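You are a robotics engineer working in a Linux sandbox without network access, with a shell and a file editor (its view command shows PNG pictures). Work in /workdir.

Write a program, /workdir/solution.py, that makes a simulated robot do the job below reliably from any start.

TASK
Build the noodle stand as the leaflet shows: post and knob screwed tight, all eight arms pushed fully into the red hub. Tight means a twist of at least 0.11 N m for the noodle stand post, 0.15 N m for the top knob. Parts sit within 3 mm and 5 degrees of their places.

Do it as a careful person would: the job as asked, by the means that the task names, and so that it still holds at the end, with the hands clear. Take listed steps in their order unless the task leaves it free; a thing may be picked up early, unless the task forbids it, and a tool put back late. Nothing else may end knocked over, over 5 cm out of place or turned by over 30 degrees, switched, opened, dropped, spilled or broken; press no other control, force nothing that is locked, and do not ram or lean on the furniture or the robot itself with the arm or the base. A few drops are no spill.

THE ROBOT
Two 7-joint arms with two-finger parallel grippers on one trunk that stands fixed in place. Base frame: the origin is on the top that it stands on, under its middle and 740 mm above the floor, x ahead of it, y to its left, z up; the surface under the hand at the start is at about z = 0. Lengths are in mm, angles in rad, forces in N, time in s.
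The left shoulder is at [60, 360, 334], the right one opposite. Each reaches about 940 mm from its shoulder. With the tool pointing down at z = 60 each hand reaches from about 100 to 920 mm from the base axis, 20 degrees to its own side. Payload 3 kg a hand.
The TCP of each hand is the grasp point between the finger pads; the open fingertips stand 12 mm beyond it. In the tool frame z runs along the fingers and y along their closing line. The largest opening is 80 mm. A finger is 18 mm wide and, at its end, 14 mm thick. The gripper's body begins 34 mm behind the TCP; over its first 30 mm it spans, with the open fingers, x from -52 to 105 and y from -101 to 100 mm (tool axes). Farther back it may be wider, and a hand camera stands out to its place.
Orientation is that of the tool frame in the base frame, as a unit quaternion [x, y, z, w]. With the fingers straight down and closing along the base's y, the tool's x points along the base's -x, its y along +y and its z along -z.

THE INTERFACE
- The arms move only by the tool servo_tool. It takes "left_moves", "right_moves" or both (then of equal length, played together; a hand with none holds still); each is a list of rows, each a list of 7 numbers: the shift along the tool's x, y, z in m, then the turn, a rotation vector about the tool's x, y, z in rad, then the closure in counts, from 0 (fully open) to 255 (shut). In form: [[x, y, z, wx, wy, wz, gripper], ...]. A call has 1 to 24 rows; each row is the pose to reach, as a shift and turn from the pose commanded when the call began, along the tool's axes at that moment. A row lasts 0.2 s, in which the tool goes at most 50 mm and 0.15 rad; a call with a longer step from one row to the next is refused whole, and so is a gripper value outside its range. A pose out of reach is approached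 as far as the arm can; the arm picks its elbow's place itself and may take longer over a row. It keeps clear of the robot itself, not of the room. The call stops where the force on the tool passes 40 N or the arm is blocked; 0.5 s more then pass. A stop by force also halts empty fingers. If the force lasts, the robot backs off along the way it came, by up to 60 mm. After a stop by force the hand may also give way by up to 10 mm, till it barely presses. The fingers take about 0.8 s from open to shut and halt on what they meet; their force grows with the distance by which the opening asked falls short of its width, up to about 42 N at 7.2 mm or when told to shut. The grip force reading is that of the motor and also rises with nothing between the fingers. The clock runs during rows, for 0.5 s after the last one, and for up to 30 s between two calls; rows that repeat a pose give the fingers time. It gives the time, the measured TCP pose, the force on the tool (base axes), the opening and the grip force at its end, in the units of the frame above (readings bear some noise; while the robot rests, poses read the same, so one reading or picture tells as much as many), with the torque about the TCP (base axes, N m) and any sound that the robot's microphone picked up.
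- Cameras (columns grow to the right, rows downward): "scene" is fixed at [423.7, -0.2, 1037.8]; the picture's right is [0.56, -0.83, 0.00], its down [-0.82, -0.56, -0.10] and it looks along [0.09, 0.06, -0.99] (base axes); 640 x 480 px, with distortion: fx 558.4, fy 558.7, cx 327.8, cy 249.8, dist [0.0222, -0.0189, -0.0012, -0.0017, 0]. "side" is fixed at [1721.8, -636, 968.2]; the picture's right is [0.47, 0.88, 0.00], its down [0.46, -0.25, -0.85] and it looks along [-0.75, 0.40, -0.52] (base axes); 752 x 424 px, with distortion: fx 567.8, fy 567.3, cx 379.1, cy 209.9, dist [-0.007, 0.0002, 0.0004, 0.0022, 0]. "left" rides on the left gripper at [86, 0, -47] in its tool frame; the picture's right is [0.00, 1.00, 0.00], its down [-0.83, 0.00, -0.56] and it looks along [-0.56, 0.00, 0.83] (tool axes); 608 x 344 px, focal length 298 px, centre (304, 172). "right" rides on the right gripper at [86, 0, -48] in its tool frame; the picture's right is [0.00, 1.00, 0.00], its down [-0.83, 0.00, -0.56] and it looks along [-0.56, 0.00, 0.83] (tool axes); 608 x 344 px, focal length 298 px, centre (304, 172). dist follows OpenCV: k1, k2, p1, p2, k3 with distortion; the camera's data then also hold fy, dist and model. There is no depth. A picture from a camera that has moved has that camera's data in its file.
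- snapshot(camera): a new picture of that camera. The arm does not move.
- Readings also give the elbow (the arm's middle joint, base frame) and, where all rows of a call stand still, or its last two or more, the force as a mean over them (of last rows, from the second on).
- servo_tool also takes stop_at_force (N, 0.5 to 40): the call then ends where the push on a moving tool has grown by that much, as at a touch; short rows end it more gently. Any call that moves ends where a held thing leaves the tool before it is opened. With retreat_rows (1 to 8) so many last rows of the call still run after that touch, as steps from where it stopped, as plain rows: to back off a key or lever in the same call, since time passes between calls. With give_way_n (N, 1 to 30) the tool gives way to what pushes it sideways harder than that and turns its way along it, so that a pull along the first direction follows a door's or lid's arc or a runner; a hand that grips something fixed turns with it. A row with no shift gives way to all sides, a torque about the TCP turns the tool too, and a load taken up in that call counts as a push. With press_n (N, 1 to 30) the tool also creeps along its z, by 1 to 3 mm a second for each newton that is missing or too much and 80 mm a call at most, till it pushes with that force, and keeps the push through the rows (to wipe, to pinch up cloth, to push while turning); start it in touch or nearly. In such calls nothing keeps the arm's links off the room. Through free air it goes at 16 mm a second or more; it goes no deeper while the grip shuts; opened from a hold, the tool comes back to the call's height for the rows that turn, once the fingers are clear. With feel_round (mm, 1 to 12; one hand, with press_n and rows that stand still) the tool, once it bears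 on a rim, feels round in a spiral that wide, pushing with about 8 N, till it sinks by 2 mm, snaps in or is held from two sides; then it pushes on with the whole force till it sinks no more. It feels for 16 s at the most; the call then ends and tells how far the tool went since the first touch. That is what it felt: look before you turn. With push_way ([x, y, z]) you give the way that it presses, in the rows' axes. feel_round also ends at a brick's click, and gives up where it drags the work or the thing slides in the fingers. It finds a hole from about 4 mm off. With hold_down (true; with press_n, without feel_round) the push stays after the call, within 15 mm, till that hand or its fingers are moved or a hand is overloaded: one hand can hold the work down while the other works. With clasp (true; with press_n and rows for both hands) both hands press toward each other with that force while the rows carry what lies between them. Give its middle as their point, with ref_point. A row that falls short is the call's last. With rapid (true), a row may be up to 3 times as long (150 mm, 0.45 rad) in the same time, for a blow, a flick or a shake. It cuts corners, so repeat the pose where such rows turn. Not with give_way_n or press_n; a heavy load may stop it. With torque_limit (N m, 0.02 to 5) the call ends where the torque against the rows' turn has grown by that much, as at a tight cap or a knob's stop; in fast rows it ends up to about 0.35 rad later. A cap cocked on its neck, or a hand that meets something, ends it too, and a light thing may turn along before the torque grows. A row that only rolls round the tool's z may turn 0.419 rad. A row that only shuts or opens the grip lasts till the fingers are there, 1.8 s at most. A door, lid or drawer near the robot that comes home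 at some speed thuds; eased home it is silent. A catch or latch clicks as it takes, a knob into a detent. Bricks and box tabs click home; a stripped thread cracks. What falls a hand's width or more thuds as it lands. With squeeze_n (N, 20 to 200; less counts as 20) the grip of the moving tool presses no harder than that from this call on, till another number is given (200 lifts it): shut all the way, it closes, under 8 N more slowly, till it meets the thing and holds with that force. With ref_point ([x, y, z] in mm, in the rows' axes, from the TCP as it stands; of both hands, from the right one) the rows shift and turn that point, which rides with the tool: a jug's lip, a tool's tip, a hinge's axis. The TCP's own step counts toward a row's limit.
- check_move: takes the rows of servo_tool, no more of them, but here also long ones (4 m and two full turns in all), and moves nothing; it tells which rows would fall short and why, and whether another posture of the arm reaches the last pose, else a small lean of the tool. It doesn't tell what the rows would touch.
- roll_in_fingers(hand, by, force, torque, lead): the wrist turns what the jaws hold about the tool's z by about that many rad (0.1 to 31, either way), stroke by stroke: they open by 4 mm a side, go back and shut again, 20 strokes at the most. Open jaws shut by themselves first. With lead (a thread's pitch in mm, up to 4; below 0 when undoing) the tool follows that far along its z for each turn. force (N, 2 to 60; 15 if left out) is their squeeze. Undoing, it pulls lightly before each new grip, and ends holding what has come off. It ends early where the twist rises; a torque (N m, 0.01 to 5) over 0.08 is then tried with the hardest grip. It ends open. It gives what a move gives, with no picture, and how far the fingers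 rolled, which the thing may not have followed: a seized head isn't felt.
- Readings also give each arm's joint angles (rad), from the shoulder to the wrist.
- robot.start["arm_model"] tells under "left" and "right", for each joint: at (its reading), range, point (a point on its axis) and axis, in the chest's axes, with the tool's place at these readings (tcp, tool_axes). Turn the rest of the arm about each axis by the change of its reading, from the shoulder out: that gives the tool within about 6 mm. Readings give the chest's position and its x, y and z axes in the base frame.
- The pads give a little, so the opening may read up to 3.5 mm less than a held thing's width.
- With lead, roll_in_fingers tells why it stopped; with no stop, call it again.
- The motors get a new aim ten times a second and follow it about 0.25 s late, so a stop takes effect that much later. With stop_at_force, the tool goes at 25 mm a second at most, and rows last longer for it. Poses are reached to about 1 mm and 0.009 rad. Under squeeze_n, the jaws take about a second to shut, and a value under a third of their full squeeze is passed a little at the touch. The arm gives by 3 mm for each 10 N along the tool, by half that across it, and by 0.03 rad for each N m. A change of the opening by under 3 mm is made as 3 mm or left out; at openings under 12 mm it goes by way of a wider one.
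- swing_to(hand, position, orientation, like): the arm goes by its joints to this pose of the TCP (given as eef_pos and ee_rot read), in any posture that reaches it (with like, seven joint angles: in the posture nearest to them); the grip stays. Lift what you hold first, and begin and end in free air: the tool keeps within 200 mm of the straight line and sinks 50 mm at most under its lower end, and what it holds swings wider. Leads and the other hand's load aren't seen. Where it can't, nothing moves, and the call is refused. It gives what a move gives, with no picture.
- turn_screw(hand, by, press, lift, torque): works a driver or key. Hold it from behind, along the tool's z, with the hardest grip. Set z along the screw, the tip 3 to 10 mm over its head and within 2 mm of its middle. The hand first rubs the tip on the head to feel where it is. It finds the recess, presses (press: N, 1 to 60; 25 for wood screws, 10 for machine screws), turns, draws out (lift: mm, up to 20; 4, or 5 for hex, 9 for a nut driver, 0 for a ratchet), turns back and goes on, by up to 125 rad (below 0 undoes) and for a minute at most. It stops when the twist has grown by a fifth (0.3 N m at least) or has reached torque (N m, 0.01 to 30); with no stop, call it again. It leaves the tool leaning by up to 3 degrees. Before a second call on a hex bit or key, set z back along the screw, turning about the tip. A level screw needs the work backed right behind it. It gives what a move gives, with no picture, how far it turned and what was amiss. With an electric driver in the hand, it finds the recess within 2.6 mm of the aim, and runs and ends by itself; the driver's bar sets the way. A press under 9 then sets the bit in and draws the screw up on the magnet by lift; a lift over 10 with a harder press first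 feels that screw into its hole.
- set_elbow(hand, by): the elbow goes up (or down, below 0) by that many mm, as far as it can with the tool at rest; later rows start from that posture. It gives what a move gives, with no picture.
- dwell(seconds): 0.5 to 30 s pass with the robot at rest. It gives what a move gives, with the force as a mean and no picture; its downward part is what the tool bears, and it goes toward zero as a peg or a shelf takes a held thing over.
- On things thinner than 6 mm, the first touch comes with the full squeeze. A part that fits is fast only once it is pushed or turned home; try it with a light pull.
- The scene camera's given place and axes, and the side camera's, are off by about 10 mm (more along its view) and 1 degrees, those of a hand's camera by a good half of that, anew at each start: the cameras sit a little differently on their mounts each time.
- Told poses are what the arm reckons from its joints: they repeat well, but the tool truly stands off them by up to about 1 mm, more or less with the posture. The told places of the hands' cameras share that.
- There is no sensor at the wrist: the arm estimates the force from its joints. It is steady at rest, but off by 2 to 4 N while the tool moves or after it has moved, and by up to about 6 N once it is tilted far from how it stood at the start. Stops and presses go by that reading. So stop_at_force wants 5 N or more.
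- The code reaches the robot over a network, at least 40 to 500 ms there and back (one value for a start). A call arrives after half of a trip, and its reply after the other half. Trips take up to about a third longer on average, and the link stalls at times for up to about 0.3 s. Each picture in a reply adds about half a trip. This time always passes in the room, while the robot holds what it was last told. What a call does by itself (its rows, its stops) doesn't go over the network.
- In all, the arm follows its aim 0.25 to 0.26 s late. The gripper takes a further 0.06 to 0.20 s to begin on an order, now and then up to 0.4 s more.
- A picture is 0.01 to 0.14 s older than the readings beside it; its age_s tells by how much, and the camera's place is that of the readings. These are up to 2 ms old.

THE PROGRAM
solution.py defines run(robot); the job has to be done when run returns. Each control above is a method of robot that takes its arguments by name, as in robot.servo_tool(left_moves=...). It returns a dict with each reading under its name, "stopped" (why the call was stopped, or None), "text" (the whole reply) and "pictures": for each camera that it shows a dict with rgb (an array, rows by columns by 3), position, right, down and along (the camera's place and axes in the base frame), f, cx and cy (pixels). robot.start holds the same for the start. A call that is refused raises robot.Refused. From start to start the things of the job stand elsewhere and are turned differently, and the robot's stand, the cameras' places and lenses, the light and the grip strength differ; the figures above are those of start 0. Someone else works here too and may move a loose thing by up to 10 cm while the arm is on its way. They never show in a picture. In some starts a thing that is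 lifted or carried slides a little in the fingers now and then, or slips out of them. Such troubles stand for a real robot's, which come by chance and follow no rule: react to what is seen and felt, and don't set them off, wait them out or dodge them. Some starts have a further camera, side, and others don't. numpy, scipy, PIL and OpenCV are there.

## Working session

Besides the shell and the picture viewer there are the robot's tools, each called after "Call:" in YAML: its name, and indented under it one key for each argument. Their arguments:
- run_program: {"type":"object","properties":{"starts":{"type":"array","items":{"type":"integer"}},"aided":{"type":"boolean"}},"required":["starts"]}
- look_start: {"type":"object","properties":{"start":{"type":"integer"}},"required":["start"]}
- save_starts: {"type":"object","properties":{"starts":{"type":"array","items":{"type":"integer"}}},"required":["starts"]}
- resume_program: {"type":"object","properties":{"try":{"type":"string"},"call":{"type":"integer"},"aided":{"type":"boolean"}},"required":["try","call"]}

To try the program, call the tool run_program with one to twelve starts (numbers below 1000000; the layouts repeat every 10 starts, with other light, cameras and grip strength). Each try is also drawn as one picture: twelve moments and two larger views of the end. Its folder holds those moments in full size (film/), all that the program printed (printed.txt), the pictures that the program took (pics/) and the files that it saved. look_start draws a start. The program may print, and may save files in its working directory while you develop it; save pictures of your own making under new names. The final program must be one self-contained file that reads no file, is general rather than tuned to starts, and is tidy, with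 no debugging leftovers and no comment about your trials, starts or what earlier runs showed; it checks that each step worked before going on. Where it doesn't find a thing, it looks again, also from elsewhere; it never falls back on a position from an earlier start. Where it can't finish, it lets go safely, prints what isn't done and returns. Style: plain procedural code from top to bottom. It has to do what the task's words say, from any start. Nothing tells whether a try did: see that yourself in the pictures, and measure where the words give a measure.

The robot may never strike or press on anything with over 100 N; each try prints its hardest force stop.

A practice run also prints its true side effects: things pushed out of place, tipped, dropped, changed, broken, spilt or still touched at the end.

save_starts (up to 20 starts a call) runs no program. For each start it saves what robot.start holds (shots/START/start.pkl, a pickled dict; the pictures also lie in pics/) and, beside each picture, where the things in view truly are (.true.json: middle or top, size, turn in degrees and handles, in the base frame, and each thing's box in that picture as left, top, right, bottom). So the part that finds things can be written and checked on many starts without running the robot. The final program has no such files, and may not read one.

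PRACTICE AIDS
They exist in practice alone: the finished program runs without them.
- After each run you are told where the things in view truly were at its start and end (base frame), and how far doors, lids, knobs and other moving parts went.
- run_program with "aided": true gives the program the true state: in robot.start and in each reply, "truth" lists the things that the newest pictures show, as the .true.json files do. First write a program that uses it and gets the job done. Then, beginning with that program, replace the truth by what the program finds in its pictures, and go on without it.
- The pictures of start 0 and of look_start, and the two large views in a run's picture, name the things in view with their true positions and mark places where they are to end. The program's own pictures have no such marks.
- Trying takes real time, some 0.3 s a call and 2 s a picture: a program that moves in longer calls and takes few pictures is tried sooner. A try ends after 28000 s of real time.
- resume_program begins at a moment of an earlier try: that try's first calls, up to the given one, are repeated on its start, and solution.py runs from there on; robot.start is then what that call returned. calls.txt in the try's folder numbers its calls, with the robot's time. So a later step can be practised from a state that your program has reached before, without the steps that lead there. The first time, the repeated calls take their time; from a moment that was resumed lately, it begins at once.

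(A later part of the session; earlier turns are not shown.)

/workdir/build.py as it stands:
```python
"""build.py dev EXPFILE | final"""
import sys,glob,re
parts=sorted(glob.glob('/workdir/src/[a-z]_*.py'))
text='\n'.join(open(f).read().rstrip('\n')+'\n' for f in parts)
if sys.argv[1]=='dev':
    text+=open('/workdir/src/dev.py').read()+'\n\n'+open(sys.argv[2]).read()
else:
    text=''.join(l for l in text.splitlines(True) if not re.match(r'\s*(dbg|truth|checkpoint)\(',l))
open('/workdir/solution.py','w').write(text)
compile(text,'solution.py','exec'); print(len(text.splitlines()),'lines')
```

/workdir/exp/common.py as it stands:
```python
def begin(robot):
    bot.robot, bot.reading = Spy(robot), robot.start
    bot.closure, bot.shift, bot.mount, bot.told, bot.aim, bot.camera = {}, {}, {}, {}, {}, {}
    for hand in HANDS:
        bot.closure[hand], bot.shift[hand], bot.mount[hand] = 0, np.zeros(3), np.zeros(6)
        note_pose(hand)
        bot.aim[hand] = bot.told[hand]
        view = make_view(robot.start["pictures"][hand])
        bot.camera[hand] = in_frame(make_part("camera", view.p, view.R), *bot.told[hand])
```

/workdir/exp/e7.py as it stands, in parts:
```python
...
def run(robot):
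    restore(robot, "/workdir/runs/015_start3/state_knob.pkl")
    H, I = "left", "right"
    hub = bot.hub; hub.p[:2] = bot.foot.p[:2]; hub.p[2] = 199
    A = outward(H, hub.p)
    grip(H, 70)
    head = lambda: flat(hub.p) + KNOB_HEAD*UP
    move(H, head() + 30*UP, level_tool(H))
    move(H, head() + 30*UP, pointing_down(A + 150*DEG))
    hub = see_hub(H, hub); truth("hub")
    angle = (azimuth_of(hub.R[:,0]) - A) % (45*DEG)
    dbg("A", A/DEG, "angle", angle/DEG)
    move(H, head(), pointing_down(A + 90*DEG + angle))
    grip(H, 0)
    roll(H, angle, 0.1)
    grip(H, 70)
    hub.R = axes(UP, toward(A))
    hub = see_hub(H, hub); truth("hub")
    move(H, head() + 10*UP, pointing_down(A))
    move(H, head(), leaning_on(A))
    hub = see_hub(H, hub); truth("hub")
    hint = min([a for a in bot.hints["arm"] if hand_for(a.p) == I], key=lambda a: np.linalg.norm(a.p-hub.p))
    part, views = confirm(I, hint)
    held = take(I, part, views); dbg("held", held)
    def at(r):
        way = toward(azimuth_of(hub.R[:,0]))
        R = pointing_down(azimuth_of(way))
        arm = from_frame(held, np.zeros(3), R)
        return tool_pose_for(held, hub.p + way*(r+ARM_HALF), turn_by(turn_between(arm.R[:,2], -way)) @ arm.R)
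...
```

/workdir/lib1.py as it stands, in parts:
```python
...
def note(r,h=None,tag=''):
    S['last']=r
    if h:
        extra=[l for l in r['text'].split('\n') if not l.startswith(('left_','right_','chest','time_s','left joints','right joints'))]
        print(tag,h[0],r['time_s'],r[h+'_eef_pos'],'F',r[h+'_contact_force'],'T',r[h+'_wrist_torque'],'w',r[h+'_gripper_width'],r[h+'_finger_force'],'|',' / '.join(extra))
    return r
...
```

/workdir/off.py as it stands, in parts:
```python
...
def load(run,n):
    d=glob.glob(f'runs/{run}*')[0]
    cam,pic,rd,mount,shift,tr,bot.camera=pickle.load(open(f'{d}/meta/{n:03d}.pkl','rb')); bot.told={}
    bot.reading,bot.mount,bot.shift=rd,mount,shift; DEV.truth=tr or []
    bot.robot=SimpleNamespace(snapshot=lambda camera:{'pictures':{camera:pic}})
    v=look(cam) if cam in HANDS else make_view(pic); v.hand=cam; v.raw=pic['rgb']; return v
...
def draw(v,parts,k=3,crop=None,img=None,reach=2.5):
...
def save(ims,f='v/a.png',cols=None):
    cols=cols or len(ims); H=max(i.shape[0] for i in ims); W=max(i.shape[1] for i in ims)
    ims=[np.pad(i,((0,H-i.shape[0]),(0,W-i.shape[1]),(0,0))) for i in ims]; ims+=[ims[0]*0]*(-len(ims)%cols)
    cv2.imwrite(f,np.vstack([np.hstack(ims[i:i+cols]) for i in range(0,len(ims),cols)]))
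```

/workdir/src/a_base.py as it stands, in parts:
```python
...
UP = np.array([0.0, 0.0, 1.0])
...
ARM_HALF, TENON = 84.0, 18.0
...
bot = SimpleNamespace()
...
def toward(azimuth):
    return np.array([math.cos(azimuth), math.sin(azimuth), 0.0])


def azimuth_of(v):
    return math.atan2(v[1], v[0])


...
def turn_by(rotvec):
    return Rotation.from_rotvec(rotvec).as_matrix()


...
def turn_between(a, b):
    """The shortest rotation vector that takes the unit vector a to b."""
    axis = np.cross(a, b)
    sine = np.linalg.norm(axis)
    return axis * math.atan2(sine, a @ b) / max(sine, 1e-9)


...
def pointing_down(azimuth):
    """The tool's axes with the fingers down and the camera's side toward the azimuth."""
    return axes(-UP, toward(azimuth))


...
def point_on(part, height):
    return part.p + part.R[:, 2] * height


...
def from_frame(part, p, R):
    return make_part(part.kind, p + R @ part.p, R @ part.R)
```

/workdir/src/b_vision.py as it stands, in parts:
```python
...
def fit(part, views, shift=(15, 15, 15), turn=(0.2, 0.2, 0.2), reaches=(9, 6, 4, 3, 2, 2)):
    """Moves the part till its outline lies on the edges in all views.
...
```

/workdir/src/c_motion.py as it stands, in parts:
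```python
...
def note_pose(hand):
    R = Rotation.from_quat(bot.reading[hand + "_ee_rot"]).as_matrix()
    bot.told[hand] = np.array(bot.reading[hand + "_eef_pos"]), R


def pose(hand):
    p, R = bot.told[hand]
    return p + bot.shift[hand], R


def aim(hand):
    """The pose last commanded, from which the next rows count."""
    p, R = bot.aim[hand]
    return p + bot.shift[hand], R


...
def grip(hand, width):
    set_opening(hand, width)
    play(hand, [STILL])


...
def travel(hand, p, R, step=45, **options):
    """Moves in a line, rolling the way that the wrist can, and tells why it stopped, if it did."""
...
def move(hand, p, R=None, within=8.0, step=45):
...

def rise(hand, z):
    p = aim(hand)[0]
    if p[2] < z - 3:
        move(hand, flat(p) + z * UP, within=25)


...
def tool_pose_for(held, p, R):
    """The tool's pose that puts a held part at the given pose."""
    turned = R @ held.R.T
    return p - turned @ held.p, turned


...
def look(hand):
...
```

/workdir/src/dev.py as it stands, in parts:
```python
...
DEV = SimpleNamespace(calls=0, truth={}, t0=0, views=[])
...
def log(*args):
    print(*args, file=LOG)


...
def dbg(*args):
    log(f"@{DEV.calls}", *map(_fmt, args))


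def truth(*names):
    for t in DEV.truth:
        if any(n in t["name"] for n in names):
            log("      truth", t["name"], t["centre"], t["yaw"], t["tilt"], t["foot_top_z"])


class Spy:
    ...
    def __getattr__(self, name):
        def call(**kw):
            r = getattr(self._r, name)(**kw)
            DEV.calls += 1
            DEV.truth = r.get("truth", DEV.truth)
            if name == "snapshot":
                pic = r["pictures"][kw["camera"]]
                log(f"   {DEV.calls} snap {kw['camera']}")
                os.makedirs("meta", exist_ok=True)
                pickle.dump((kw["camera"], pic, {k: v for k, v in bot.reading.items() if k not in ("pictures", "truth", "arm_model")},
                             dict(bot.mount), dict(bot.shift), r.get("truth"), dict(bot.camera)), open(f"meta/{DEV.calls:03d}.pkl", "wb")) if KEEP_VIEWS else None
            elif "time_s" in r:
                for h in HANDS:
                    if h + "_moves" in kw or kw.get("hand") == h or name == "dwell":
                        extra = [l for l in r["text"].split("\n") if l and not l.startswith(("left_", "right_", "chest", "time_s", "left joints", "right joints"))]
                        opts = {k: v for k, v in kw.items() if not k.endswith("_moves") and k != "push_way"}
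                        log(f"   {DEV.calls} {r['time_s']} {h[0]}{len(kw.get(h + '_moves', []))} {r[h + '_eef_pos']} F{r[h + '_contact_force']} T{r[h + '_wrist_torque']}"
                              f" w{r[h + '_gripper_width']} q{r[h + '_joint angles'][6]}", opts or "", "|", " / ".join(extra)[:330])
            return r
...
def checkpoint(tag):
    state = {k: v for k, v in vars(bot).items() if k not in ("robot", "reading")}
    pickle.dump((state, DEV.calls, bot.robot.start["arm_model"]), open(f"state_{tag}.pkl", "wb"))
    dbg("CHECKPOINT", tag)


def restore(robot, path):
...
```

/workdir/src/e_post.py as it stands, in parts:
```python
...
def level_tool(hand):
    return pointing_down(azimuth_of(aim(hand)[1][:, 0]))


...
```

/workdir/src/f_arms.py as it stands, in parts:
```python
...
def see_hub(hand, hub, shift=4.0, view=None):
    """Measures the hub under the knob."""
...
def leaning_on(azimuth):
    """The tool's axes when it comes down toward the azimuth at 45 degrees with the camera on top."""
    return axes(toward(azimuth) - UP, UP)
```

```bash
cd /workdir && python3 - <<'E'
import pickle,glob
for run in ('015','017'):
  for f in sorted(glob.glob(f'runs/{run}*/meta/*.pkl'))[::2 if run=='015' else 1]:
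    cam,pic,rd,*_=pickle.load(open(f,'rb'))
    if cam=='left': print(f[-7:-4],rd['left_eef_pos'],rd['left_joint angles'],rd['left_elbow'])
s=pickle.load(open('shots/3/start.pkl','rb'))
print(s['arm_model']['right']); print(s['arm_model']['left'].keys())
E
tail -5 runs/017*/calls.txt | cut -c1-400
```

```text
008 [424.6, -166.0, 186.1] [0.911, 0.511, 0.033, 1.709, 0.096, 1.068, 0.564] [197.2, 178.9, 569.0]
012 [459.6, -21.4, 121.1] [0.18, 0.382, 0.532, 2.278, 0.396, 0.457, -1.66] [233.8, 286.0, 601.0]
016 [477.9, -112.6, 103.8] [0.581, 0.579, 0.279, 1.902, -0.248, 0.688, -1.407] [248.0, 210.0, 555.0]
052 [475.6, -149.9, 340.0] [0.496, 0.365, 0.463, 1.599, -0.173, 1.216, -0.555] [202.0, 241.2, 603.0]
062 [475.4, -118.8, 228.9] [0.752, 0.365, 0.113, 1.852, -0.051, 0.929, 1.689] [191.9, 224.1, 599.9]
065 [474.8, -119.3, 212.1] [0.754, 0.387, 0.112, 1.864, -0.056, 0.894, 1.693] [195.9, 220.1, 595.9]
084 [476.4, -121.1, 192.6] [0.068, 0.623, 0.895, 1.841, -0.588, 0.962, -2.836] [281.0, 280.0, 561.1]
098 [478.0, -121.1, 191.9] [0.215, 0.539, 0.716, 1.85, -0.445, 0.911, -1.897] [259.0, 261.1, 572.9]
104 [489.1, 132.0, 268.8] [-0.375, -0.188, 0.88, 2.395, 0.065, 0.829, -2.047] [76.0, 298.0, 654.0]
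109 [426.6, 85.7, 70.7] [-0.058, 0.363, 0.611, 2.499, -0.559, 0.398, -2.1] [237.9, 322.9, 605.0]
118 [478.9, -120.8, 266.6] [0.131, 0.463, 0.827, 1.78, -0.38, 1.072, -0.457] [241.1, 275.1, 592.0]
121 [477.6, -120.5, 249.6] [0.14, 0.476, 0.813, 1.806, -0.396, 1.031, -0.438] [245.1, 274.1, 589.0]
130 [471.1, 133.1, 267.2] [-0.227, -0.26, 0.73, 2.498, 0.267, 0.747, -3.426] [50.9, 302.0, 655.0]
135 [409.6, 176.6, 154.2] [-0.342, -0.159, 0.871, 2.735, 0.236, 0.524, -2.798] [84.0, 301.2, 653.9]
143 [409.0, 177.5, 79.9] [-0.337, 0.197, 0.719, 2.721, -0.449, 0.298, -2.318] [194.2, 349.0, 632.0]
148 [478.9, -119.8, 276.3] [-1.239, -0.922, 1.712, 1.724, 0.995, 1.396, 1.082] [53.1, 89.1, 516.0]
162 [477.9, -121.6, 244.9] [-1.539, -0.506, 2.286, 1.801, 0.438, 1.037, -2.833] [116.1, 156.9, 584.0]
176 [478.2, -121.8, 244.6] [-1.538, -0.506, 2.288, 1.805, 0.438, 1.031, -2.819] [116.1, 157.1, 584.2]
190 [479.3, -121.9, 242.3] [-1.539, -0.513, 2.288, 1.803, 0.445, 1.028, -2.829] [116.0, 156.1, 583.0]
204 [480.3, -121.9, 240.9] [-1.545, -0.517, 2.29, 1.801, 0.447, 1.026, -2.826] [117.1, 155.2, 582.1]
213 [482.0, -122.3, 235.5] [-1.264, -0.88, 1.841, 1.766, 0.909, 1.229, 0.168] [58.1, 89.9, 518.0]
217 [482.4, -121.8, 266.2] [-1.33, -0.684, 1.965, 1.749, 0.684, 1.183, -0.942] [80.0, 124.1, 559.0]
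222 [482.3, -121.0, 236.9] [-1.445, -0.602, 2.154, 1.791, 0.569, 1.065, -1.92] [101.0, 136.8, 569.0]
{'at': [0.0452, -0.18448, 0.0651, 2.30174, 0.01414, 1.02433, 0.10123], 'range': [[-2.86234, 2.86234], [-1.72788, 1.72788], [-2.86234, 2.86234], [0.10472, 3.03687], [-2.86234, 2.86234], [-0.57596, 3.12414], [-3.64774, 2.07694]], 'point': [[60.0, -360.0, 0.0], [60.0, -360.0, 0.0], [2.1, -362.6, 310.7], [82.7, -353.6, 325.8], [451.5, -314.7, 196.6], [451.5, -314.7, 196.6], [539.1, -305.7, 89.6]], 'axis': [[0.0, 0.0, 1.0], [-0.0452, 0.999, 0.0], [-0.1833, -0.0083, 0.983], [-0.109, 0.994, -0.0119], [0.8498, 0.087, -0.5199], [-0.1017, 0.9948, 0.0001], [-0.0003, 0.0001, -1.0]], 'slides': [False, False, False, False, False, False, False], 'tcp': [539.0, -305.7, -10.4], 'tool_axes': [[-1.0, -0.0007, 0.0003], [-0.0007, 1.0, 0.0001], [-0.0003, 0.0001, -1.0]]}
dict_keys(['at', 'range', 'point', 'axis', 'slides', 'tcp', 'tool_axes'])
221 370.4 s servo_tool
222 370.5 s snapshot
223 373.9 s servo_tool
224 376.0 s servo_tool
225 376.8 s servo_tool
```

```bash
cd /workdir && python3 - <<'E'
s=open('src/c_motion.py').read()
s=s.replace('''def rise(hand, z):''','''def settle(hand):
    """Takes the pose after one of the robot's own motions as the commanded one."""
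    note_pose(hand)
    bot.aim[hand] = bot.told[hand]


def raise_elbow(hand):
    bot.reading = bot.robot.set_elbow(hand=hand, by=150)
    settle(hand)


def untwist(hand):
    """Takes out the twist that the upper arm gathers on its ways; the hand has to be in free air."""
    q = list(bot.reading[hand + "_joint angles"])
    if abs(q[2]) > 0.6:
        like = [q[0] + q[2], q[1] * math.cos(q[2]), 0, q[3], 0, q[5], q[6]]
        p, R = bot.aim[hand]
        bot.reading = bot.robot.swing_to(hand=hand, position=p.tolist(), like=like,
                                         orientation=Rotation.from_matrix(R).as_quat().tolist())
        settle(hand)


def rise(hand, z):''')
open('src/c_motion.py','w').write(s)
s=open('src/dev.py').read()
s=s.replace('''q{r[h + '_joint angles'][6]}"''','''q{r[h + '_joint angles'][2]},{r[h + '_joint angles'][6]}"''')
s=s.replace('''opts = {k: v for k, v in kw.items() if not k.endswith("_moves") and k != "push_way"}''','''opts = {k: v for k, v in kw.items() if not k.endswith("_moves") and k not in ("push_way", "position", "orientation", "like")} if name == "servo_tool" else name''')
open('src/dev.py','w').write(s)
s=open('exp/e7.py').read()
s=s.replace('''    move(H, head() + 30*UP, level_tool(H))
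''','''    move(H, head() + 130*UP, level_tool(H)); untwist(H); dbg(bot.reading[H+"_joint angles"])
    move(H, head() + 30*UP, level_tool(H))
''')
s=s.replace('''    move(H, head(), leaning_on(A))
''','''    dbg(bot.reading[H+"_joint angles"]); raise_elbow(H); dbg(bot.reading[H+"_joint angles"])
    move(H, head(), leaning_on(A)); dbg(bot.reading[H+"_joint angles"])
''')
open('exp/e7.py','w').write(s)
E
python3 build.py dev exp/e7.py
```

```text
1010 lines
```

Call:
resume_program:
  try: "015_start3"
  call: 213
  aided: true

```text
start 3: the program crashed; ended at 408 s after 40 calls; force stops 0; side effects: nt arm3 is still touched; picture: runs/018_start3/film.png
truly, at the start (base frame, mm): noodle stand foot middle [475.0, -120.0, 20.0], turned 82.0 degrees; arm hub middle [427.0, 85.0, 22.0], turned 90.0 degrees; drying arm middle [609.0, -372.0, 23.0], turned 2.0 degrees; drying arm middle [567.0, -374.0, 23.0], turned 2.0 degrees; drying arm middle [525.0, -375.0, 23.0], turned 2.0 degrees; drying arm middle [483.0, -376.0, 23.0], turned 2.0 degrees; drying arm middle [621.0, 151.0, 23.0], turned 180.0 degrees; drying arm middle [579.0, 151.0, 23.0], turned 180.0 degrees; drying arm middle [537.0, 151.0, 23.0], turned 180.0 degrees; drying arm middle [495.0, 151.0, 23.0], turned 180.0 degrees; noodle stand post middle [422.0, -387.0, 30.0], turned 2.0 degrees; top knob middle [409.0, 176.0, 28.0], turned 72.0 degrees; right noodle board middle [515.0, 155.0, 11.0], turned 90.0 degrees; left noodle board middle [503.0, -380.0, 13.0], turned 92.0 degrees; noodle stand leaflet middle [186.0, -11.0, 133.0], turned 84.0 degrees
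truly, at the end (base frame, mm): noodle stand foot middle [481.0, -122.0, 20.0], turned 27.0 degrees; arm hub middle [482.0, -122.0, 199.0], turned 131.0 degrees; drying arm middle [608.0, -372.0, 23.0], turned 2.0 degrees; drying arm middle [566.0, -374.0, 23.0], turned 2.0 degrees; drying arm middle [524.0, -375.0, 23.0], turned 2.0 degrees; drying arm middle [695.0, -365.0, 200.0], turned 37.0 degrees; drying arm middle [621.0, 151.0, 23.0], turned -180.0 degrees; drying arm middle [579.0, 151.0, 23.0], turned -180.0 degrees; drying arm middle [537.0, 151.0, 23.0], turned -180.0 degrees; drying arm middle [495.0, 151.0, 23.0], turned -180.0 degrees; noodle stand post middle [481.0, -122.0, 126.0], turned 166.0 degrees; top knob middle [481.0, -122.0, 231.0], turned -134.0 degrees; left noodle board middle [502.0, -380.0, 13.0], turned 92.0 degrees; noodle stand leaflet middle [186.0, -11.0, 133.0], turned 84.0 degrees; right noodle board middle [515.0, 155.0, 11.0], turned 90.0 degrees
Traceback (most recent call last):
  File "solution.py", line 1003, in run
    move(H, head(), axes(toward(A)*math.sin(lean*DEG) - UP*math.cos(lean*DEG), UP))
    ~~~~^^^^^^^^^^^^^^^^^^^^^^^^^^^^^^^^^^^^^^^^^^^^^^^^^^^^^^^^^^^^^^^^^^^^^^^^^^^
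  File "solution.py", line 449, in move
    raise Setback(f"the {hand} hand does not reach {np.round(p)}")
<run_path>.Setback: the left hand does not reach [ 483. -121.  237.]
```

```bash
cd /workdir && grep -v " snap " runs/018*/log.txt | grep -v "truth drying" | grep -v " r[0-9]" | cut -c1-330
```

```text
   214 360.6 l1 [481.9, -122.3, 235.6] F[-0.8, 0.6, 0.1] T[-0.17, -0.14, 0.17] w70.6 q1.841,0.168  | 
   215 361.9 l3 [481.0, -122.2, 361.2] F[-0.1, 0.9, 0.2] T[-0.44, -0.04, 0.05] w70.6 q1.716,0.239  | 
   216 366.2 l0 [480.9, -122.3, 361.2] F[-0.4, 0.6, 0.7] T[-0.14, -0.2, 0.09] w70.6 q-0.026,0.679 swing_to | 
@216 [0.874, 0.267, -0.026, 1.641, 0.012, 1.237, 0.679]
   217 367.4 l3 [482.1, -121.7, 267.6] F[0.9, -0.9, 0.8] T[-0.03, -0.07, 0.09] w70.6 q-0.016,0.682  | 
   218 370.1 l10 [482.6, -122.1, 266.9] F[0.0, -0.2, 0.2] T[-0.21, -0.25, 0.1] w70.6 q0.148,-0.483  | 
@219 hub <hub [ 482.12 -121.37  199.65] z[0.001, 0.004, 1.0] xaz85.3 s0.93>
      truth arm hub [482.0, -122.0, 199.0] 175.0 0 [186.0, 212.0]
@219 A -48.827 angle 44.108
   220 371.7 l3 [481.9, -121.2, 237.4] F[0.1, 0.5, -0.3] T[-0.2, -0.17, 0.08] w70.6 q0.185,-0.749  | 
   221 372.9 l1 [481.9, -121.5, 237.3] F[-1.0, -0.5, -0.1] T[-0.19, -0.08, 0.08] w30.6 q0.185,-0.747  | 
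   222 375.2 l8 [482.2, -121.2, 237.3] F[1.0, -0.2, -0.2] T[-0.05, -0.1, 0.24] w30.6 q0.264,-1.492  | 
   223 376.5 l1 [482.2, -121.2, 237.2] F[0.9, 0.1, -0.4] T[-0.04, -0.12, 0.11] w70.6 q0.264,-1.492  | 
@224 hub <hub [ 482.03 -120.95  199.72] z[-0.0, -0.0, 1.0] xaz-48.5 s0.97>
      truth arm hub [482.0, -122.0, 199.0] 131.0 0 [186.0, 212.0]
   225 379.9 l13 [481.9, -121.1, 247.3] F[0.5, -0.2, 1.1] T[-0.02, -0.18, 0.06] w70.6 q0.515,-3.0  | 
@225 [0.391, 0.403, 0.515, 1.806, -0.236, 0.991, -3.000]
   226 380.9 l0 [482.0, -121.1, 247.3] F[0.5, -0.2, 1.2] T[-0.02, -0.17, 0.09] w70.6 q0.515,-2.997 set_elbow | left hand out of reach, approached as far as the arm can: row 1
@226 [0.391, 0.403, 0.515, 1.806, -0.236, 0.991, -2.997]
   227 383.0 l7 [482.0, -121.0, 236.8] F[0.0, 0.3, 0.8] T[-0.08, 0.09, -0.07] w70.6 q-0.368,-2.489  | 
@227 [1.082, 0.314, -0.368, 2.276, -0.677, -0.272, -2.489]
@228 hub <hub [ 482.52 -120.79  199.84] z[0.0, -0.0, 1.0] xaz-48.8 s0.98>
      truth arm hub [482.0, -122.0, 199.0] 131.0 0 [186.0, 212.0]
@232 confirm <arm [ 485.1  -373.63   24.  ] z[-0.039, 0.999, 0.002] xaz-76.1 s0.94> [<arm [ 608.14 -371.43   23.91] z[-0.034, 0.999, -0.003] xaz112.4 s0.96>, <arm [ 524.14 -374.41   23.2 ] z[-0.034, 0.999, -0.003] xaz134.1 s0.94>, <arm [ 482.09 -375.94   23.26] z[-0.034, 0.999, -0.007] xaz80.5 s0.89>, <arm [ 566.2  -372.94   23.
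@235 take 120 <arm [ 482.3  -375.97   23.07] z[-0.036, 0.999, -0.01] xaz156.1 s0.87>
@237 take 45 <arm [ 482.38 -376.45   23.24] z[-0.036, 0.999, -0.01] xaz172.9 s0.85>
@241 held <arm [-35.49   0.    -0.37] z[-1.0, -0.0, -0.003] xaz86.9 s0.00>
@245 CHECKPOINT far
   246 403.9 l1 [482.8, -120.4, 236.6] F[-0.2, -0.5, 0.5] T[-0.05, 0.11, 0.1] w70.6 q-0.379,-2.491  | 
@248 lean 45 camera top every row is in reach
   249 405.5 l2 [482.5, -121.5, 237.3] F[-0.3, 0.7, 0.1] T[-0.19, 0.1, -0.04] w70.6 q-0.595,-2.683  | 
@251 lean 55 camera top every row is in reach
   252 406.8 l1 [482.7, -121.0, 237.0] F[-0.2, 0.7, 0.5] T[-0.16, 0.16, 0.02] w70.6 q-0.445,-2.812  | left hand out of reach, approached as far as the arm can: row 1 (row 1: joint 6 at its end (1 is at the shoulder); short by 0.0 mm and 0.07 rad)
   253 407.6 l1 [482.8, -121.0, 236.9] F[0.1, 1.0, 0.3] T[-0.19, 0.14, -0.06] w70.6 q-0.325,-2.902  | left hand out of reach, approached as far as the arm can: row 1 (row 1: joint 6 at its end (1 is at the shoulder); short by 0.0 mm and 0.07 rad)
```

```bash
cd /workdir && python3 - <<'E'
s=open('src/c_motion.py').read()
s=s.replace('''def raise_elbow(hand):
    bot.reading = bot.robot.set_elbow(hand=hand, by=150)
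    settle(hand)


''','')
s=s.replace('''def settle(hand):
    """Takes the pose after one of the robot's own motions as the commanded one."""
    note_pose(hand)
    bot.aim[hand] = bot.told[hand]


''','')
s=s.replace("        settle(hand)\n","        note_pose(hand)\n")
open('src/c_motion.py','w').write(s)
E
sed -n 240,250p runs/018*/calls.txt
cat > exp/e8.py <<'E'
exec(open('/workdir/exp/common.py').read())
def run(robot):
    restore(robot, "/workdir/runs/018_start3/state_far.pkl")
    H, I = "left", "right"
    hub, held = bot.hub, bot.held
    def at(r):
        way = toward(azimuth_of(hub.R[:,0]))
        R = pointing_down(azimuth_of(way))
        arm = from_frame(held, np.zeros(3), R)
        return tool_pose_for(held, hub.p + way*(r+ARM_HALF), turn_by(turn_between(arm.R[:,2], -way)) @ arm.R)
    grip(H, 0)
    hub = see_hub(H, hub); truth("hub")
    move(I, *at(60)); move(I, *at(36))
    look(I)
    v = look(H); truth("drying")
    arm = from_frame(held, *pose(I)); dbg("arm by I", arm, point_on(arm, 84))
    arm = fit(arm, [v], (4,4,4), (.03,.03,.03)); dbg("arm by H", arm, point_on(arm, 84))
    bot.hub = hub
    checkpoint("front")
    for r in range(32, -1, -2):
        stop = travel(I, *at(r))
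        dbg(r, "holder F", bot.reading[H+"_contact_force"], bot.reading[H+"_eef_pos"])
        if r % 4 == 0: look(H)
        if stop or np.linalg.norm(bot.reading[I+"_contact_force"]) > 32: break
    look(H); look(I); truth("drying","hub")
    move(I, *at(11))
    grip(I, 40); look(H)
    move(I, aim(I)[0] + 100*toward(azimuth_of(hub.R[:,0]))); look(H);  truth("drying","hub")
E
python3 build.py dev exp/e8.py
```

```text
240 396.7 s servo_tool
241 398.0 s servo_tool
242 398.8 s servo_tool
243 399.7 s servo_tool
244 401.1 s servo_tool
245 403.1 s servo_tool
246 403.9 s servo_tool
247 404.1 s snapshot
248 404.3 s check_move
249 405.5 s servo_tool
250 405.7 s snapshot
975 lines
```

Call:
resume_program:
  try: "018_start3"
  call: 245
  aided: true

```text
start 3: the program ran to its end; ended at 429 s after 39 calls; force stops 0; side effects: nt knob is still touched; picture: runs/019_start3/film.png
truly, at the start (base frame, mm): noodle stand foot middle [475.0, -120.0, 20.0], turned 82.0 degrees; arm hub middle [427.0, 85.0, 22.0], turned 90.0 degrees; drying arm middle [609.0, -372.0, 23.0], turned 2.0 degrees; drying arm middle [567.0, -374.0, 23.0], turned 2.0 degrees; drying arm middle [525.0, -375.0, 23.0], turned 2.0 degrees; drying arm middle [483.0, -376.0, 23.0], turned 2.0 degrees; drying arm middle [621.0, 151.0, 23.0], turned 180.0 degrees; drying arm middle [579.0, 151.0, 23.0], turned 180.0 degrees; drying arm middle [537.0, 151.0, 23.0], turned 180.0 degrees; drying arm middle [495.0, 151.0, 23.0], turned 180.0 degrees; noodle stand post middle [422.0, -387.0, 30.0], turned 2.0 degrees; top knob middle [409.0, 176.0, 28.0], turned 72.0 degrees; right noodle board middle [515.0, 155.0, 11.0], turned 90.0 degrees; left noodle board middle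 [503.0, -380.0, 13.0], turned 92.0 degrees; noodle stand leaflet middle [186.0, -11.0, 133.0], turned 84.0 degrees
truly, at the end (base frame, mm): noodle stand foot middle [479.0, -119.0, 21.0], turned 27.0 degrees; arm hub middle [482.0, -121.0, 200.0], turned 131.0 degrees; drying arm middle [608.0, -372.0, 23.0], turned 2.0 degrees; drying arm middle [566.0, -374.0, 23.0], turned 2.0 degrees; drying arm middle [524.0, -375.0, 23.0], turned 2.0 degrees; drying arm middle [545.0, -194.0, 196.0], turned 25.0 degrees; drying arm middle [621.0, 151.0, 23.0], turned -180.0 degrees; drying arm middle [579.0, 151.0, 23.0], turned -180.0 degrees; drying arm middle [537.0, 151.0, 23.0], turned -180.0 degrees; drying arm middle [495.0, 151.0, 23.0], turned -180.0 degrees; noodle stand post middle [480.0, -120.0, 127.0], turned 165.0 degrees; top knob middle [481.0, -121.0, 232.0], turned -135.0 degrees; left noodle board middle [502.0, -380.0, 13.0], turned 92.0 degrees; noodle stand leaflet middle [186.0, -11.0, 133.0], turned 84.0 degrees; right noodle board middle [515.0, 155.0, 11.0], turned 90.0 degrees
```

```bash
cd /workdir && cat runs/019*/log.txt | grep -v "23.0\] " | cut -c1-250
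```

```text
   246 404.6 l1 [481.6, -121.3, 236.8] F[-1.1, -1.3, 2.0] T[0.03, 0.04, 0.11] w30.6 q-0.384,-2.492  | 
   247 snap left
@247 hub <hub [ 482.6  -120.69  199.89] z[0.0, -0.0, 1.0] xaz-48.7 s0.99>
      truth arm hub [482.0, -122.0, 199.0] 131.0 0 [186.0, 212.0]
   248 406.4 r5 [599.8, -257.1, 199.3] F[-0.3, -0.2, -0.7] T[0.14, -0.06, -0.07] w11.0 q0.316,-2.039  | 
   249 407.3 r1 [584.5, -239.7, 198.7] F[-0.9, -0.5, 0.4] T[0.24, -0.07, -0.08] w11.0 q0.332,-2.005  | 
   250 snap right
   251 snap left
      truth drying arm [560.0, -212.0, 200.0] 39.0 90 [192.0, 207.0]
@251 arm by I <arm [ 560.9  -213.06  199.89] z[-0.661, 0.751, -0.003] xaz-141.1 s0.00> [ 505.41 -149.99  199.68]
@251 arm by H <arm [ 561.37 -211.22  199.36] z[-0.657, 0.754, -0.002] xaz-141.0 s0.77> [ 506.16 -147.92  199.17]
@251 CHECKPOINT front
   252 408.6 r1 [582.3, -236.3, 198.9] F[-0.1, -0.4, 0.5] T[0.21, -0.14, -0.05] w11.0 q0.335,-2.0  | 
@252 32 holder F [-1.900, -1.600, 1.600] [481.700, -121.200, 236.900]
   253 snap left
   254 409.7 r1 [580.4, -234.8, 199.0] F[-0.4, -0.4, 0.3] T[0.06, -0.07, -0.08] w11.0 q0.337,-1.998  | 
@254 30 holder F [-1.400, -1.500, 1.700] [481.700, -121.200, 236.800]
   255 410.6 r1 [579.5, -233.2, 198.7] F[-0.7, -0.8, 0.7] T[0.12, -0.17, -0.06] w11.0 q0.339,-1.995  | 
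@255 28 holder F [-1.600, -1.700, 1.700] [481.700, -121.200, 236.900]
   256 snap left
   257 411.6 r1 [578.1, -231.1, 199.5] F[-0.4, -1.3, 0.5] T[0.15, -0.19, -0.06] w11.0 q0.34,-1.99  | 
@257 26 holder F [-2.000, -1.500, 1.400] [481.600, -121.100, 236.900]
   258 412.5 r1 [576.3, -230.4, 199.1] F[0.3, -0.5, 0.7] T[0.15, -0.09, -0.1] w11.0 q0.34,-1.988  | 
@258 24 holder F [-2.100, -1.200, 1.500] [481.600, -121.100, 236.800]
   259 snap left
   260 413.6 r1 [574.7, -228.7, 199.3] F[0.4, 0.0, 0.0] T[0.11, -0.07, -0.24] w11.0 q0.342,-1.984  | 
@260 22 holder F [-2.200, -1.600, 1.800] [481.600, -121.100, 236.800]
   261 414.4 r1 [573.5, -226.8, 198.9] F[-0.7, -0.6, 1.0] T[0.19, -0.1, -0.06] w11.0 q0.435,-1.97  | 
@261 20 holder F [-2.200, -1.500, 2.100] [481.700, -121.100, 236.900]
   262 snap left
   263 415.5 r1 [571.9, -225.5, 198.8] F[0.1, -1.3, 1.2] T[0.23, -0.01, -0.06] w11.0 q0.435,-1.965  | 
@263 18 holder F [-2.000, -1.300, 1.500] [481.600, -121.100, 236.900]
   264 416.4 r1 [571.4, -224.3, 198.9] F[-0.8, -1.1, 1.2] T[0.16, -0.08, -0.05] w11.0 q0.436,-1.965  | 
@264 16 holder F [-1.900, -1.300, 1.500] [481.700, -121.100, 236.900]
   265 snap left
   266 417.4 r1 [569.3, -222.2, 199.1] F[-0.3, -1.0, 1.7] T[0.35, -0.1, -0.14] w11.0 q0.438,-1.96  | 
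@266 14 holder F [-1.900, -1.100, 1.900] [481.600, -121.100, 236.900]
   267 418.3 r1 [568.8, -221.5, 198.9] F[-0.1, -1.7, 1.3] T[0.24, -0.03, -0.06] w11.0 q0.438,-1.96  | 
@267 12 holder F [-2.300, -0.800, 1.700] [481.600, -121.000, 236.900]
   268 snap left
   269 419.4 r1 [567.9, -221.3, 199.3] F[2.3, -3.9, 1.2] T[0.14, 0.08, -0.03] w11.0 q0.438,-1.946  | 
@269 10 holder F [-3.700, 0.800, 1.400] [481.300, -120.700, 236.700]
   270 420.2 r1 [567.3, -220.4, 199.3] F[5.5, -6.7, 1.5] T[0.11, -0.08, -0.13] w11.0 q0.44,-1.951  | 
@270 8 holder F [-5.600, 3.800, 1.500] [480.600, -119.600, 236.600]
   271 snap left
   272 421.3 r1 [566.5, -219.2, 199.5] F[7.4, -10.0, 0.4] T[0.16, -0.18, -0.01] w11.0 q0.44,-1.948  | 
@272 6 holder F [-7.600, 6.500, 1.200] [479.900, -118.600, 236.600]
   273 422.2 r1 [563.7, -215.5, 199.0] F[9.6, -12.0, 0.4] T[0.06, -0.18, -0.03] w11.5 q0.443,-1.946  | 
@273 4 holder F [-10.100, 8.800, 1.500] [479.200, -118.100, 236.700]
   274 snap left
   275 423.2 r1 [562.7, -214.3, 199.2] F[9.8, -12.4, 0.1] T[0.14, -0.18, -0.05] w11.3 q0.445,-1.944  | 
@275 2 holder F [-9.900, 8.800, 2.300] [479.200, -118.100, 236.600]
   276 424.2 r1 [560.3, -212.5, 198.9] F[9.8, -11.2, 0.0] T[-0.02, -0.2, -0.1] w11.3 q0.449,-1.95  | 
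@276 0 holder F [-10.100, 8.600, 3.000] [479.200, -118.200, 236.700]
   277 snap left
   278 snap left
   279 snap right
      truth arm hub [480.0, -119.0, 199.0] 131.0 0 [186.0, 212.0]
      truth drying arm [542.0, -190.0, 199.0] 42.0 90 [192.0, 207.0]
   280 425.7 r1 [563.4, -215.2, 198.6] F[-1.4, 1.8, 1.1] T[0.01, -0.13, -0.1] w11.0 q0.445,-1.958  | 
   281 427.0 r1 [563.6, -215.6, 198.7] F[-1.5, 0.7, -0.2] T[-0.01, -0.23, -0.07] w40.0 q0.445,-1.96  | 
   282 snap left
   283 428.5 r3 [630.3, -290.5, 199.1] F[-2.2, 1.0, 0.0] T[0.05, -0.19, -0.07] w40.0 q0.368,-2.089  | 
   284 snap left
      truth arm hub [482.0, -121.0, 200.0] 131.0 1 [187.0, 214.0]
      truth drying arm [545.0, -194.0, 196.0] 25.0 93 [184.0, 207.0]
```

```bash
cd /workdir && cat > t5.py <<'E'
from off import *
ims=[]
for n in (251,256,265,268,271,274,277,282,284):
    v=load('019',n); ims.append(draw(v,[],k=3,crop=(224,40,384,200)))
    cv2.putText(ims[-1],str(n),(5,20),0,.7,(255,255,255),2)
save(ims,'v/a.png',3)
save([draw(load('019',n),[],k=1) for n in (251,284,250,279)],'v/b.png',2)
E
python3 t5.py
```

```text
(no output)
```

View /workdir/v/a.png

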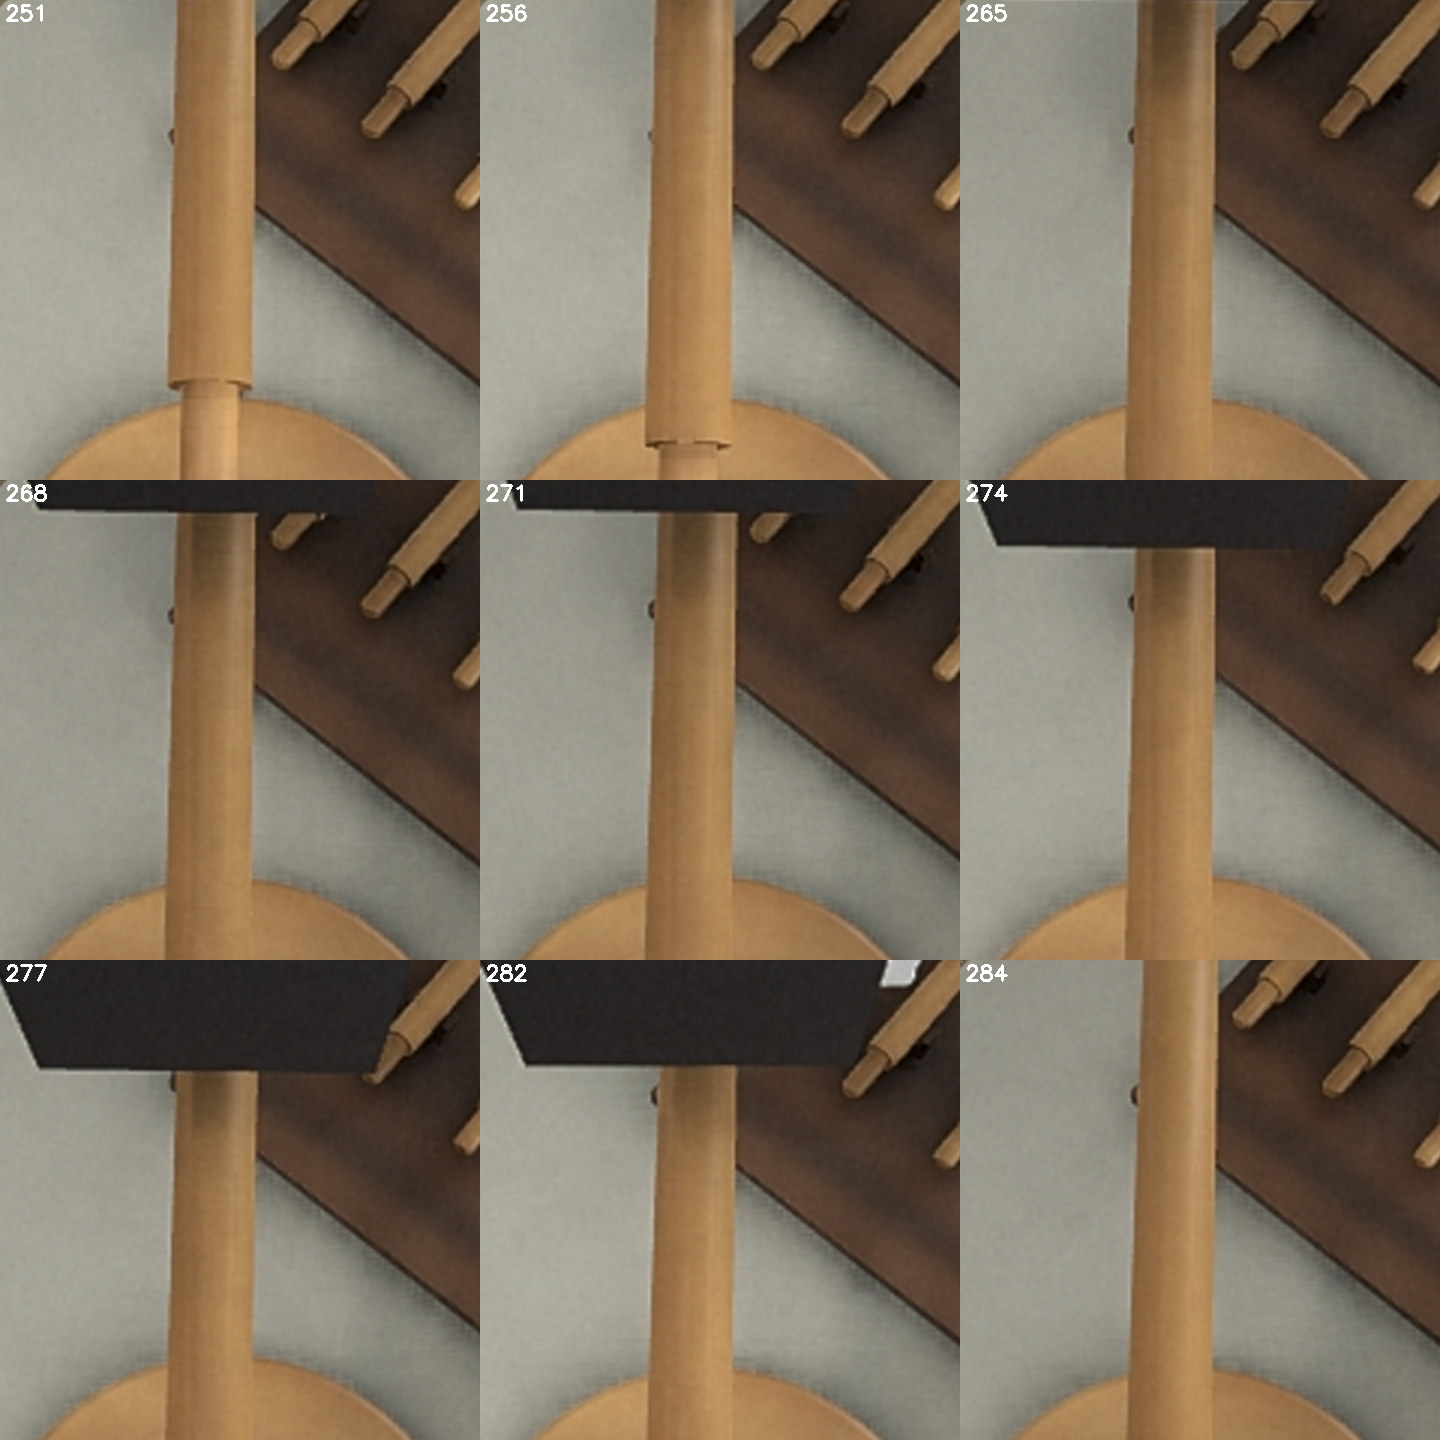

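View /workdir/v/b.png

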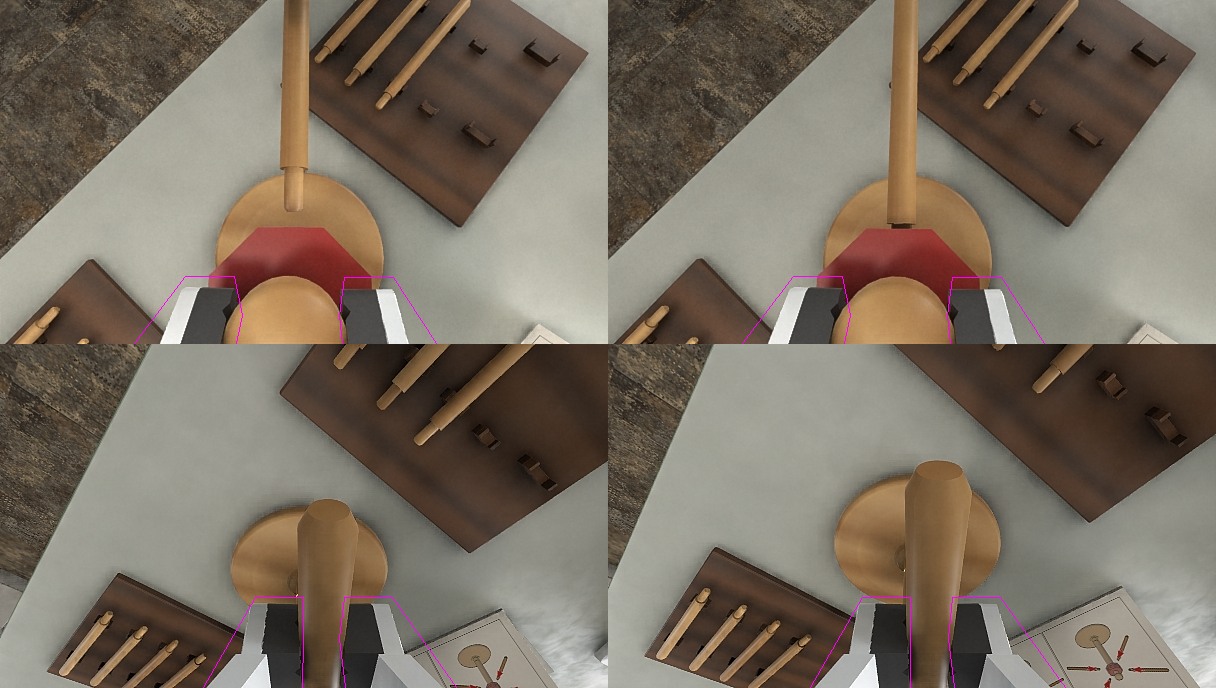

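```bash
cd /workdir && cat > t5.py <<'E'
from off import *
ims=[]
for n in (265,268,271,274,277,282):
    v=load('019',n); ims.append(draw(v,[],k=4,crop=(268,205,322,245)))
    cv2.putText(ims[-1],str(n),(5,20),0,.7,(255,255,255),2)
save(ims,'v/a.png',6)
E
python3 t5.py; grep -i -E "click|snap[s ]|sound|hear" runs/019*/log.txt | grep -v " snap " | head; cat runs/019*/printed.txt | tail -5 | cut -c1-300
```

```text
(no output)
```

View /workdir/v/a.png

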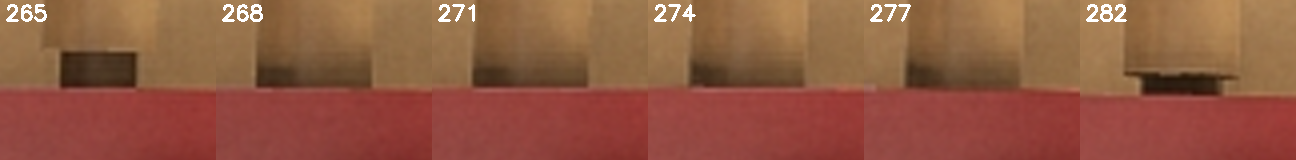

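```bash
cd /workdir && cat > exp/e8.py <<'E'
exec(open('/workdir/exp/common.py').read())
def inserted():
    hub=[t for t in DEV.truth if 'hub' in t['name']]
    for t in DEV.truth:
        if 'drying' in t['name'] and t['centre'][2]>100:
            log("      ARM", t['centre'], t['tilt'], t['foot_top_z'], "r", hub and round(float(np.hypot(*(np.array(t['centre'])-hub[0]['centre'])[:2])),1), hub and (hub[0]['centre'], hub[0]['tilt']))
def run(robot):
    restore(robot, "/workdir/runs/019_start3/state_front.pkl")
    H, I = "left", "right"
    hub, held = bot.hub, bot.held
    way = toward(azimuth_of(hub.R[:,0]))
    def at(r):
        R = pointing_down(azimuth_of(way))
        arm = from_frame(held, np.zeros(3), R)
        return tool_pose_for(held, hub.p + way*(r+ARM_HALF), turn_by(turn_between(arm.R[:,2], -way)) @ arm.R)
    def rep(tag):
        dbg(tag, "push", float(np.array(bot.reading[I+"_contact_force"])@way), "holder F", bot.reading[H+"_contact_force"], bot.reading[H+"_eef_pos"], bot.reading[I+"_finger_force"])
    travel(I, *at(14), step=4); rep("free")
    travel(I, *at(9), step=1); rep(9)
    grip(I, 40); rep("open")
    move(I, aim(I)[0] + 90*way); look(H); inserted()
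    grip(I, 0)
    R = pointing_down(azimuth_of(way))
    for f in (8, 12, 16, 20, 25):
        move(I, hub.p + way*(179+9+6), R); rep("before")
        travel(I, hub.p + way*(179+9-f*0.45) , R, step=1); rep(f)
        look(H); inserted()
        move(I, hub.p + way*(179+9+12), R); look(H); inserted()
E
python3 build.py dev exp/e8.py
```

```text
975 lines
```

Call:
resume_program:
  try: "019_start3"
  call: 251
  aided: true

```text
start 3: the program ran to its end; ended at 446 s after 32 calls; force stops 0; side effects: nt knob is still touched; picture: runs/020_start3/film.png
truly, at the start (base frame, mm): noodle stand foot middle [475.0, -120.0, 20.0], turned 82.0 degrees; arm hub middle [427.0, 85.0, 22.0], turned 90.0 degrees; drying arm middle [609.0, -372.0, 23.0], turned 2.0 degrees; drying arm middle [567.0, -374.0, 23.0], turned 2.0 degrees; drying arm middle [525.0, -375.0, 23.0], turned 2.0 degrees; drying arm middle [483.0, -376.0, 23.0], turned 2.0 degrees; drying arm middle [621.0, 151.0, 23.0], turned 180.0 degrees; drying arm middle [579.0, 151.0, 23.0], turned 180.0 degrees; drying arm middle [537.0, 151.0, 23.0], turned 180.0 degrees; drying arm middle [495.0, 151.0, 23.0], turned 180.0 degrees; noodle stand post middle [422.0, -387.0, 30.0], turned 2.0 degrees; top knob middle [409.0, 176.0, 28.0], turned 72.0 degrees; right noodle board middle [515.0, 155.0, 11.0], turned 90.0 degrees; left noodle board middle [503.0, -380.0, 13.0], turned 92.0 degrees; noodle stand leaflet middle [186.0, -11.0, 133.0], turned 84.0 degrees
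truly, at the end (base frame, mm): noodle stand foot middle [479.0, -119.0, 21.0], turned 27.0 degrees; arm hub middle [482.0, -121.0, 200.0], turned 131.0 degrees; drying arm middle [608.0, -372.0, 23.0], turned 2.0 degrees; drying arm middle [566.0, -374.0, 23.0], turned 2.0 degrees; drying arm middle [524.0, -375.0, 23.0], turned 2.0 degrees; drying arm middle [545.0, -192.0, 196.0], turned 27.0 degrees; drying arm middle [621.0, 151.0, 23.0], turned -180.0 degrees; drying arm middle [579.0, 151.0, 23.0], turned -180.0 degrees; drying arm middle [537.0, 151.0, 23.0], turned -180.0 degrees; drying arm middle [495.0, 151.0, 23.0], turned -180.0 degrees; noodle stand post middle [480.0, -120.0, 127.0], turned 166.0 degrees; top knob middle [481.0, -121.0, 232.0], turned -134.0 degrees; left noodle board middle [502.0, -380.0, 13.0], turned 92.0 degrees; noodle stand leaflet middle [186.0, -11.0, 133.0], turned 84.0 degrees; right noodle board middle [515.0, 155.0, 11.0], turned 90.0 degrees
```

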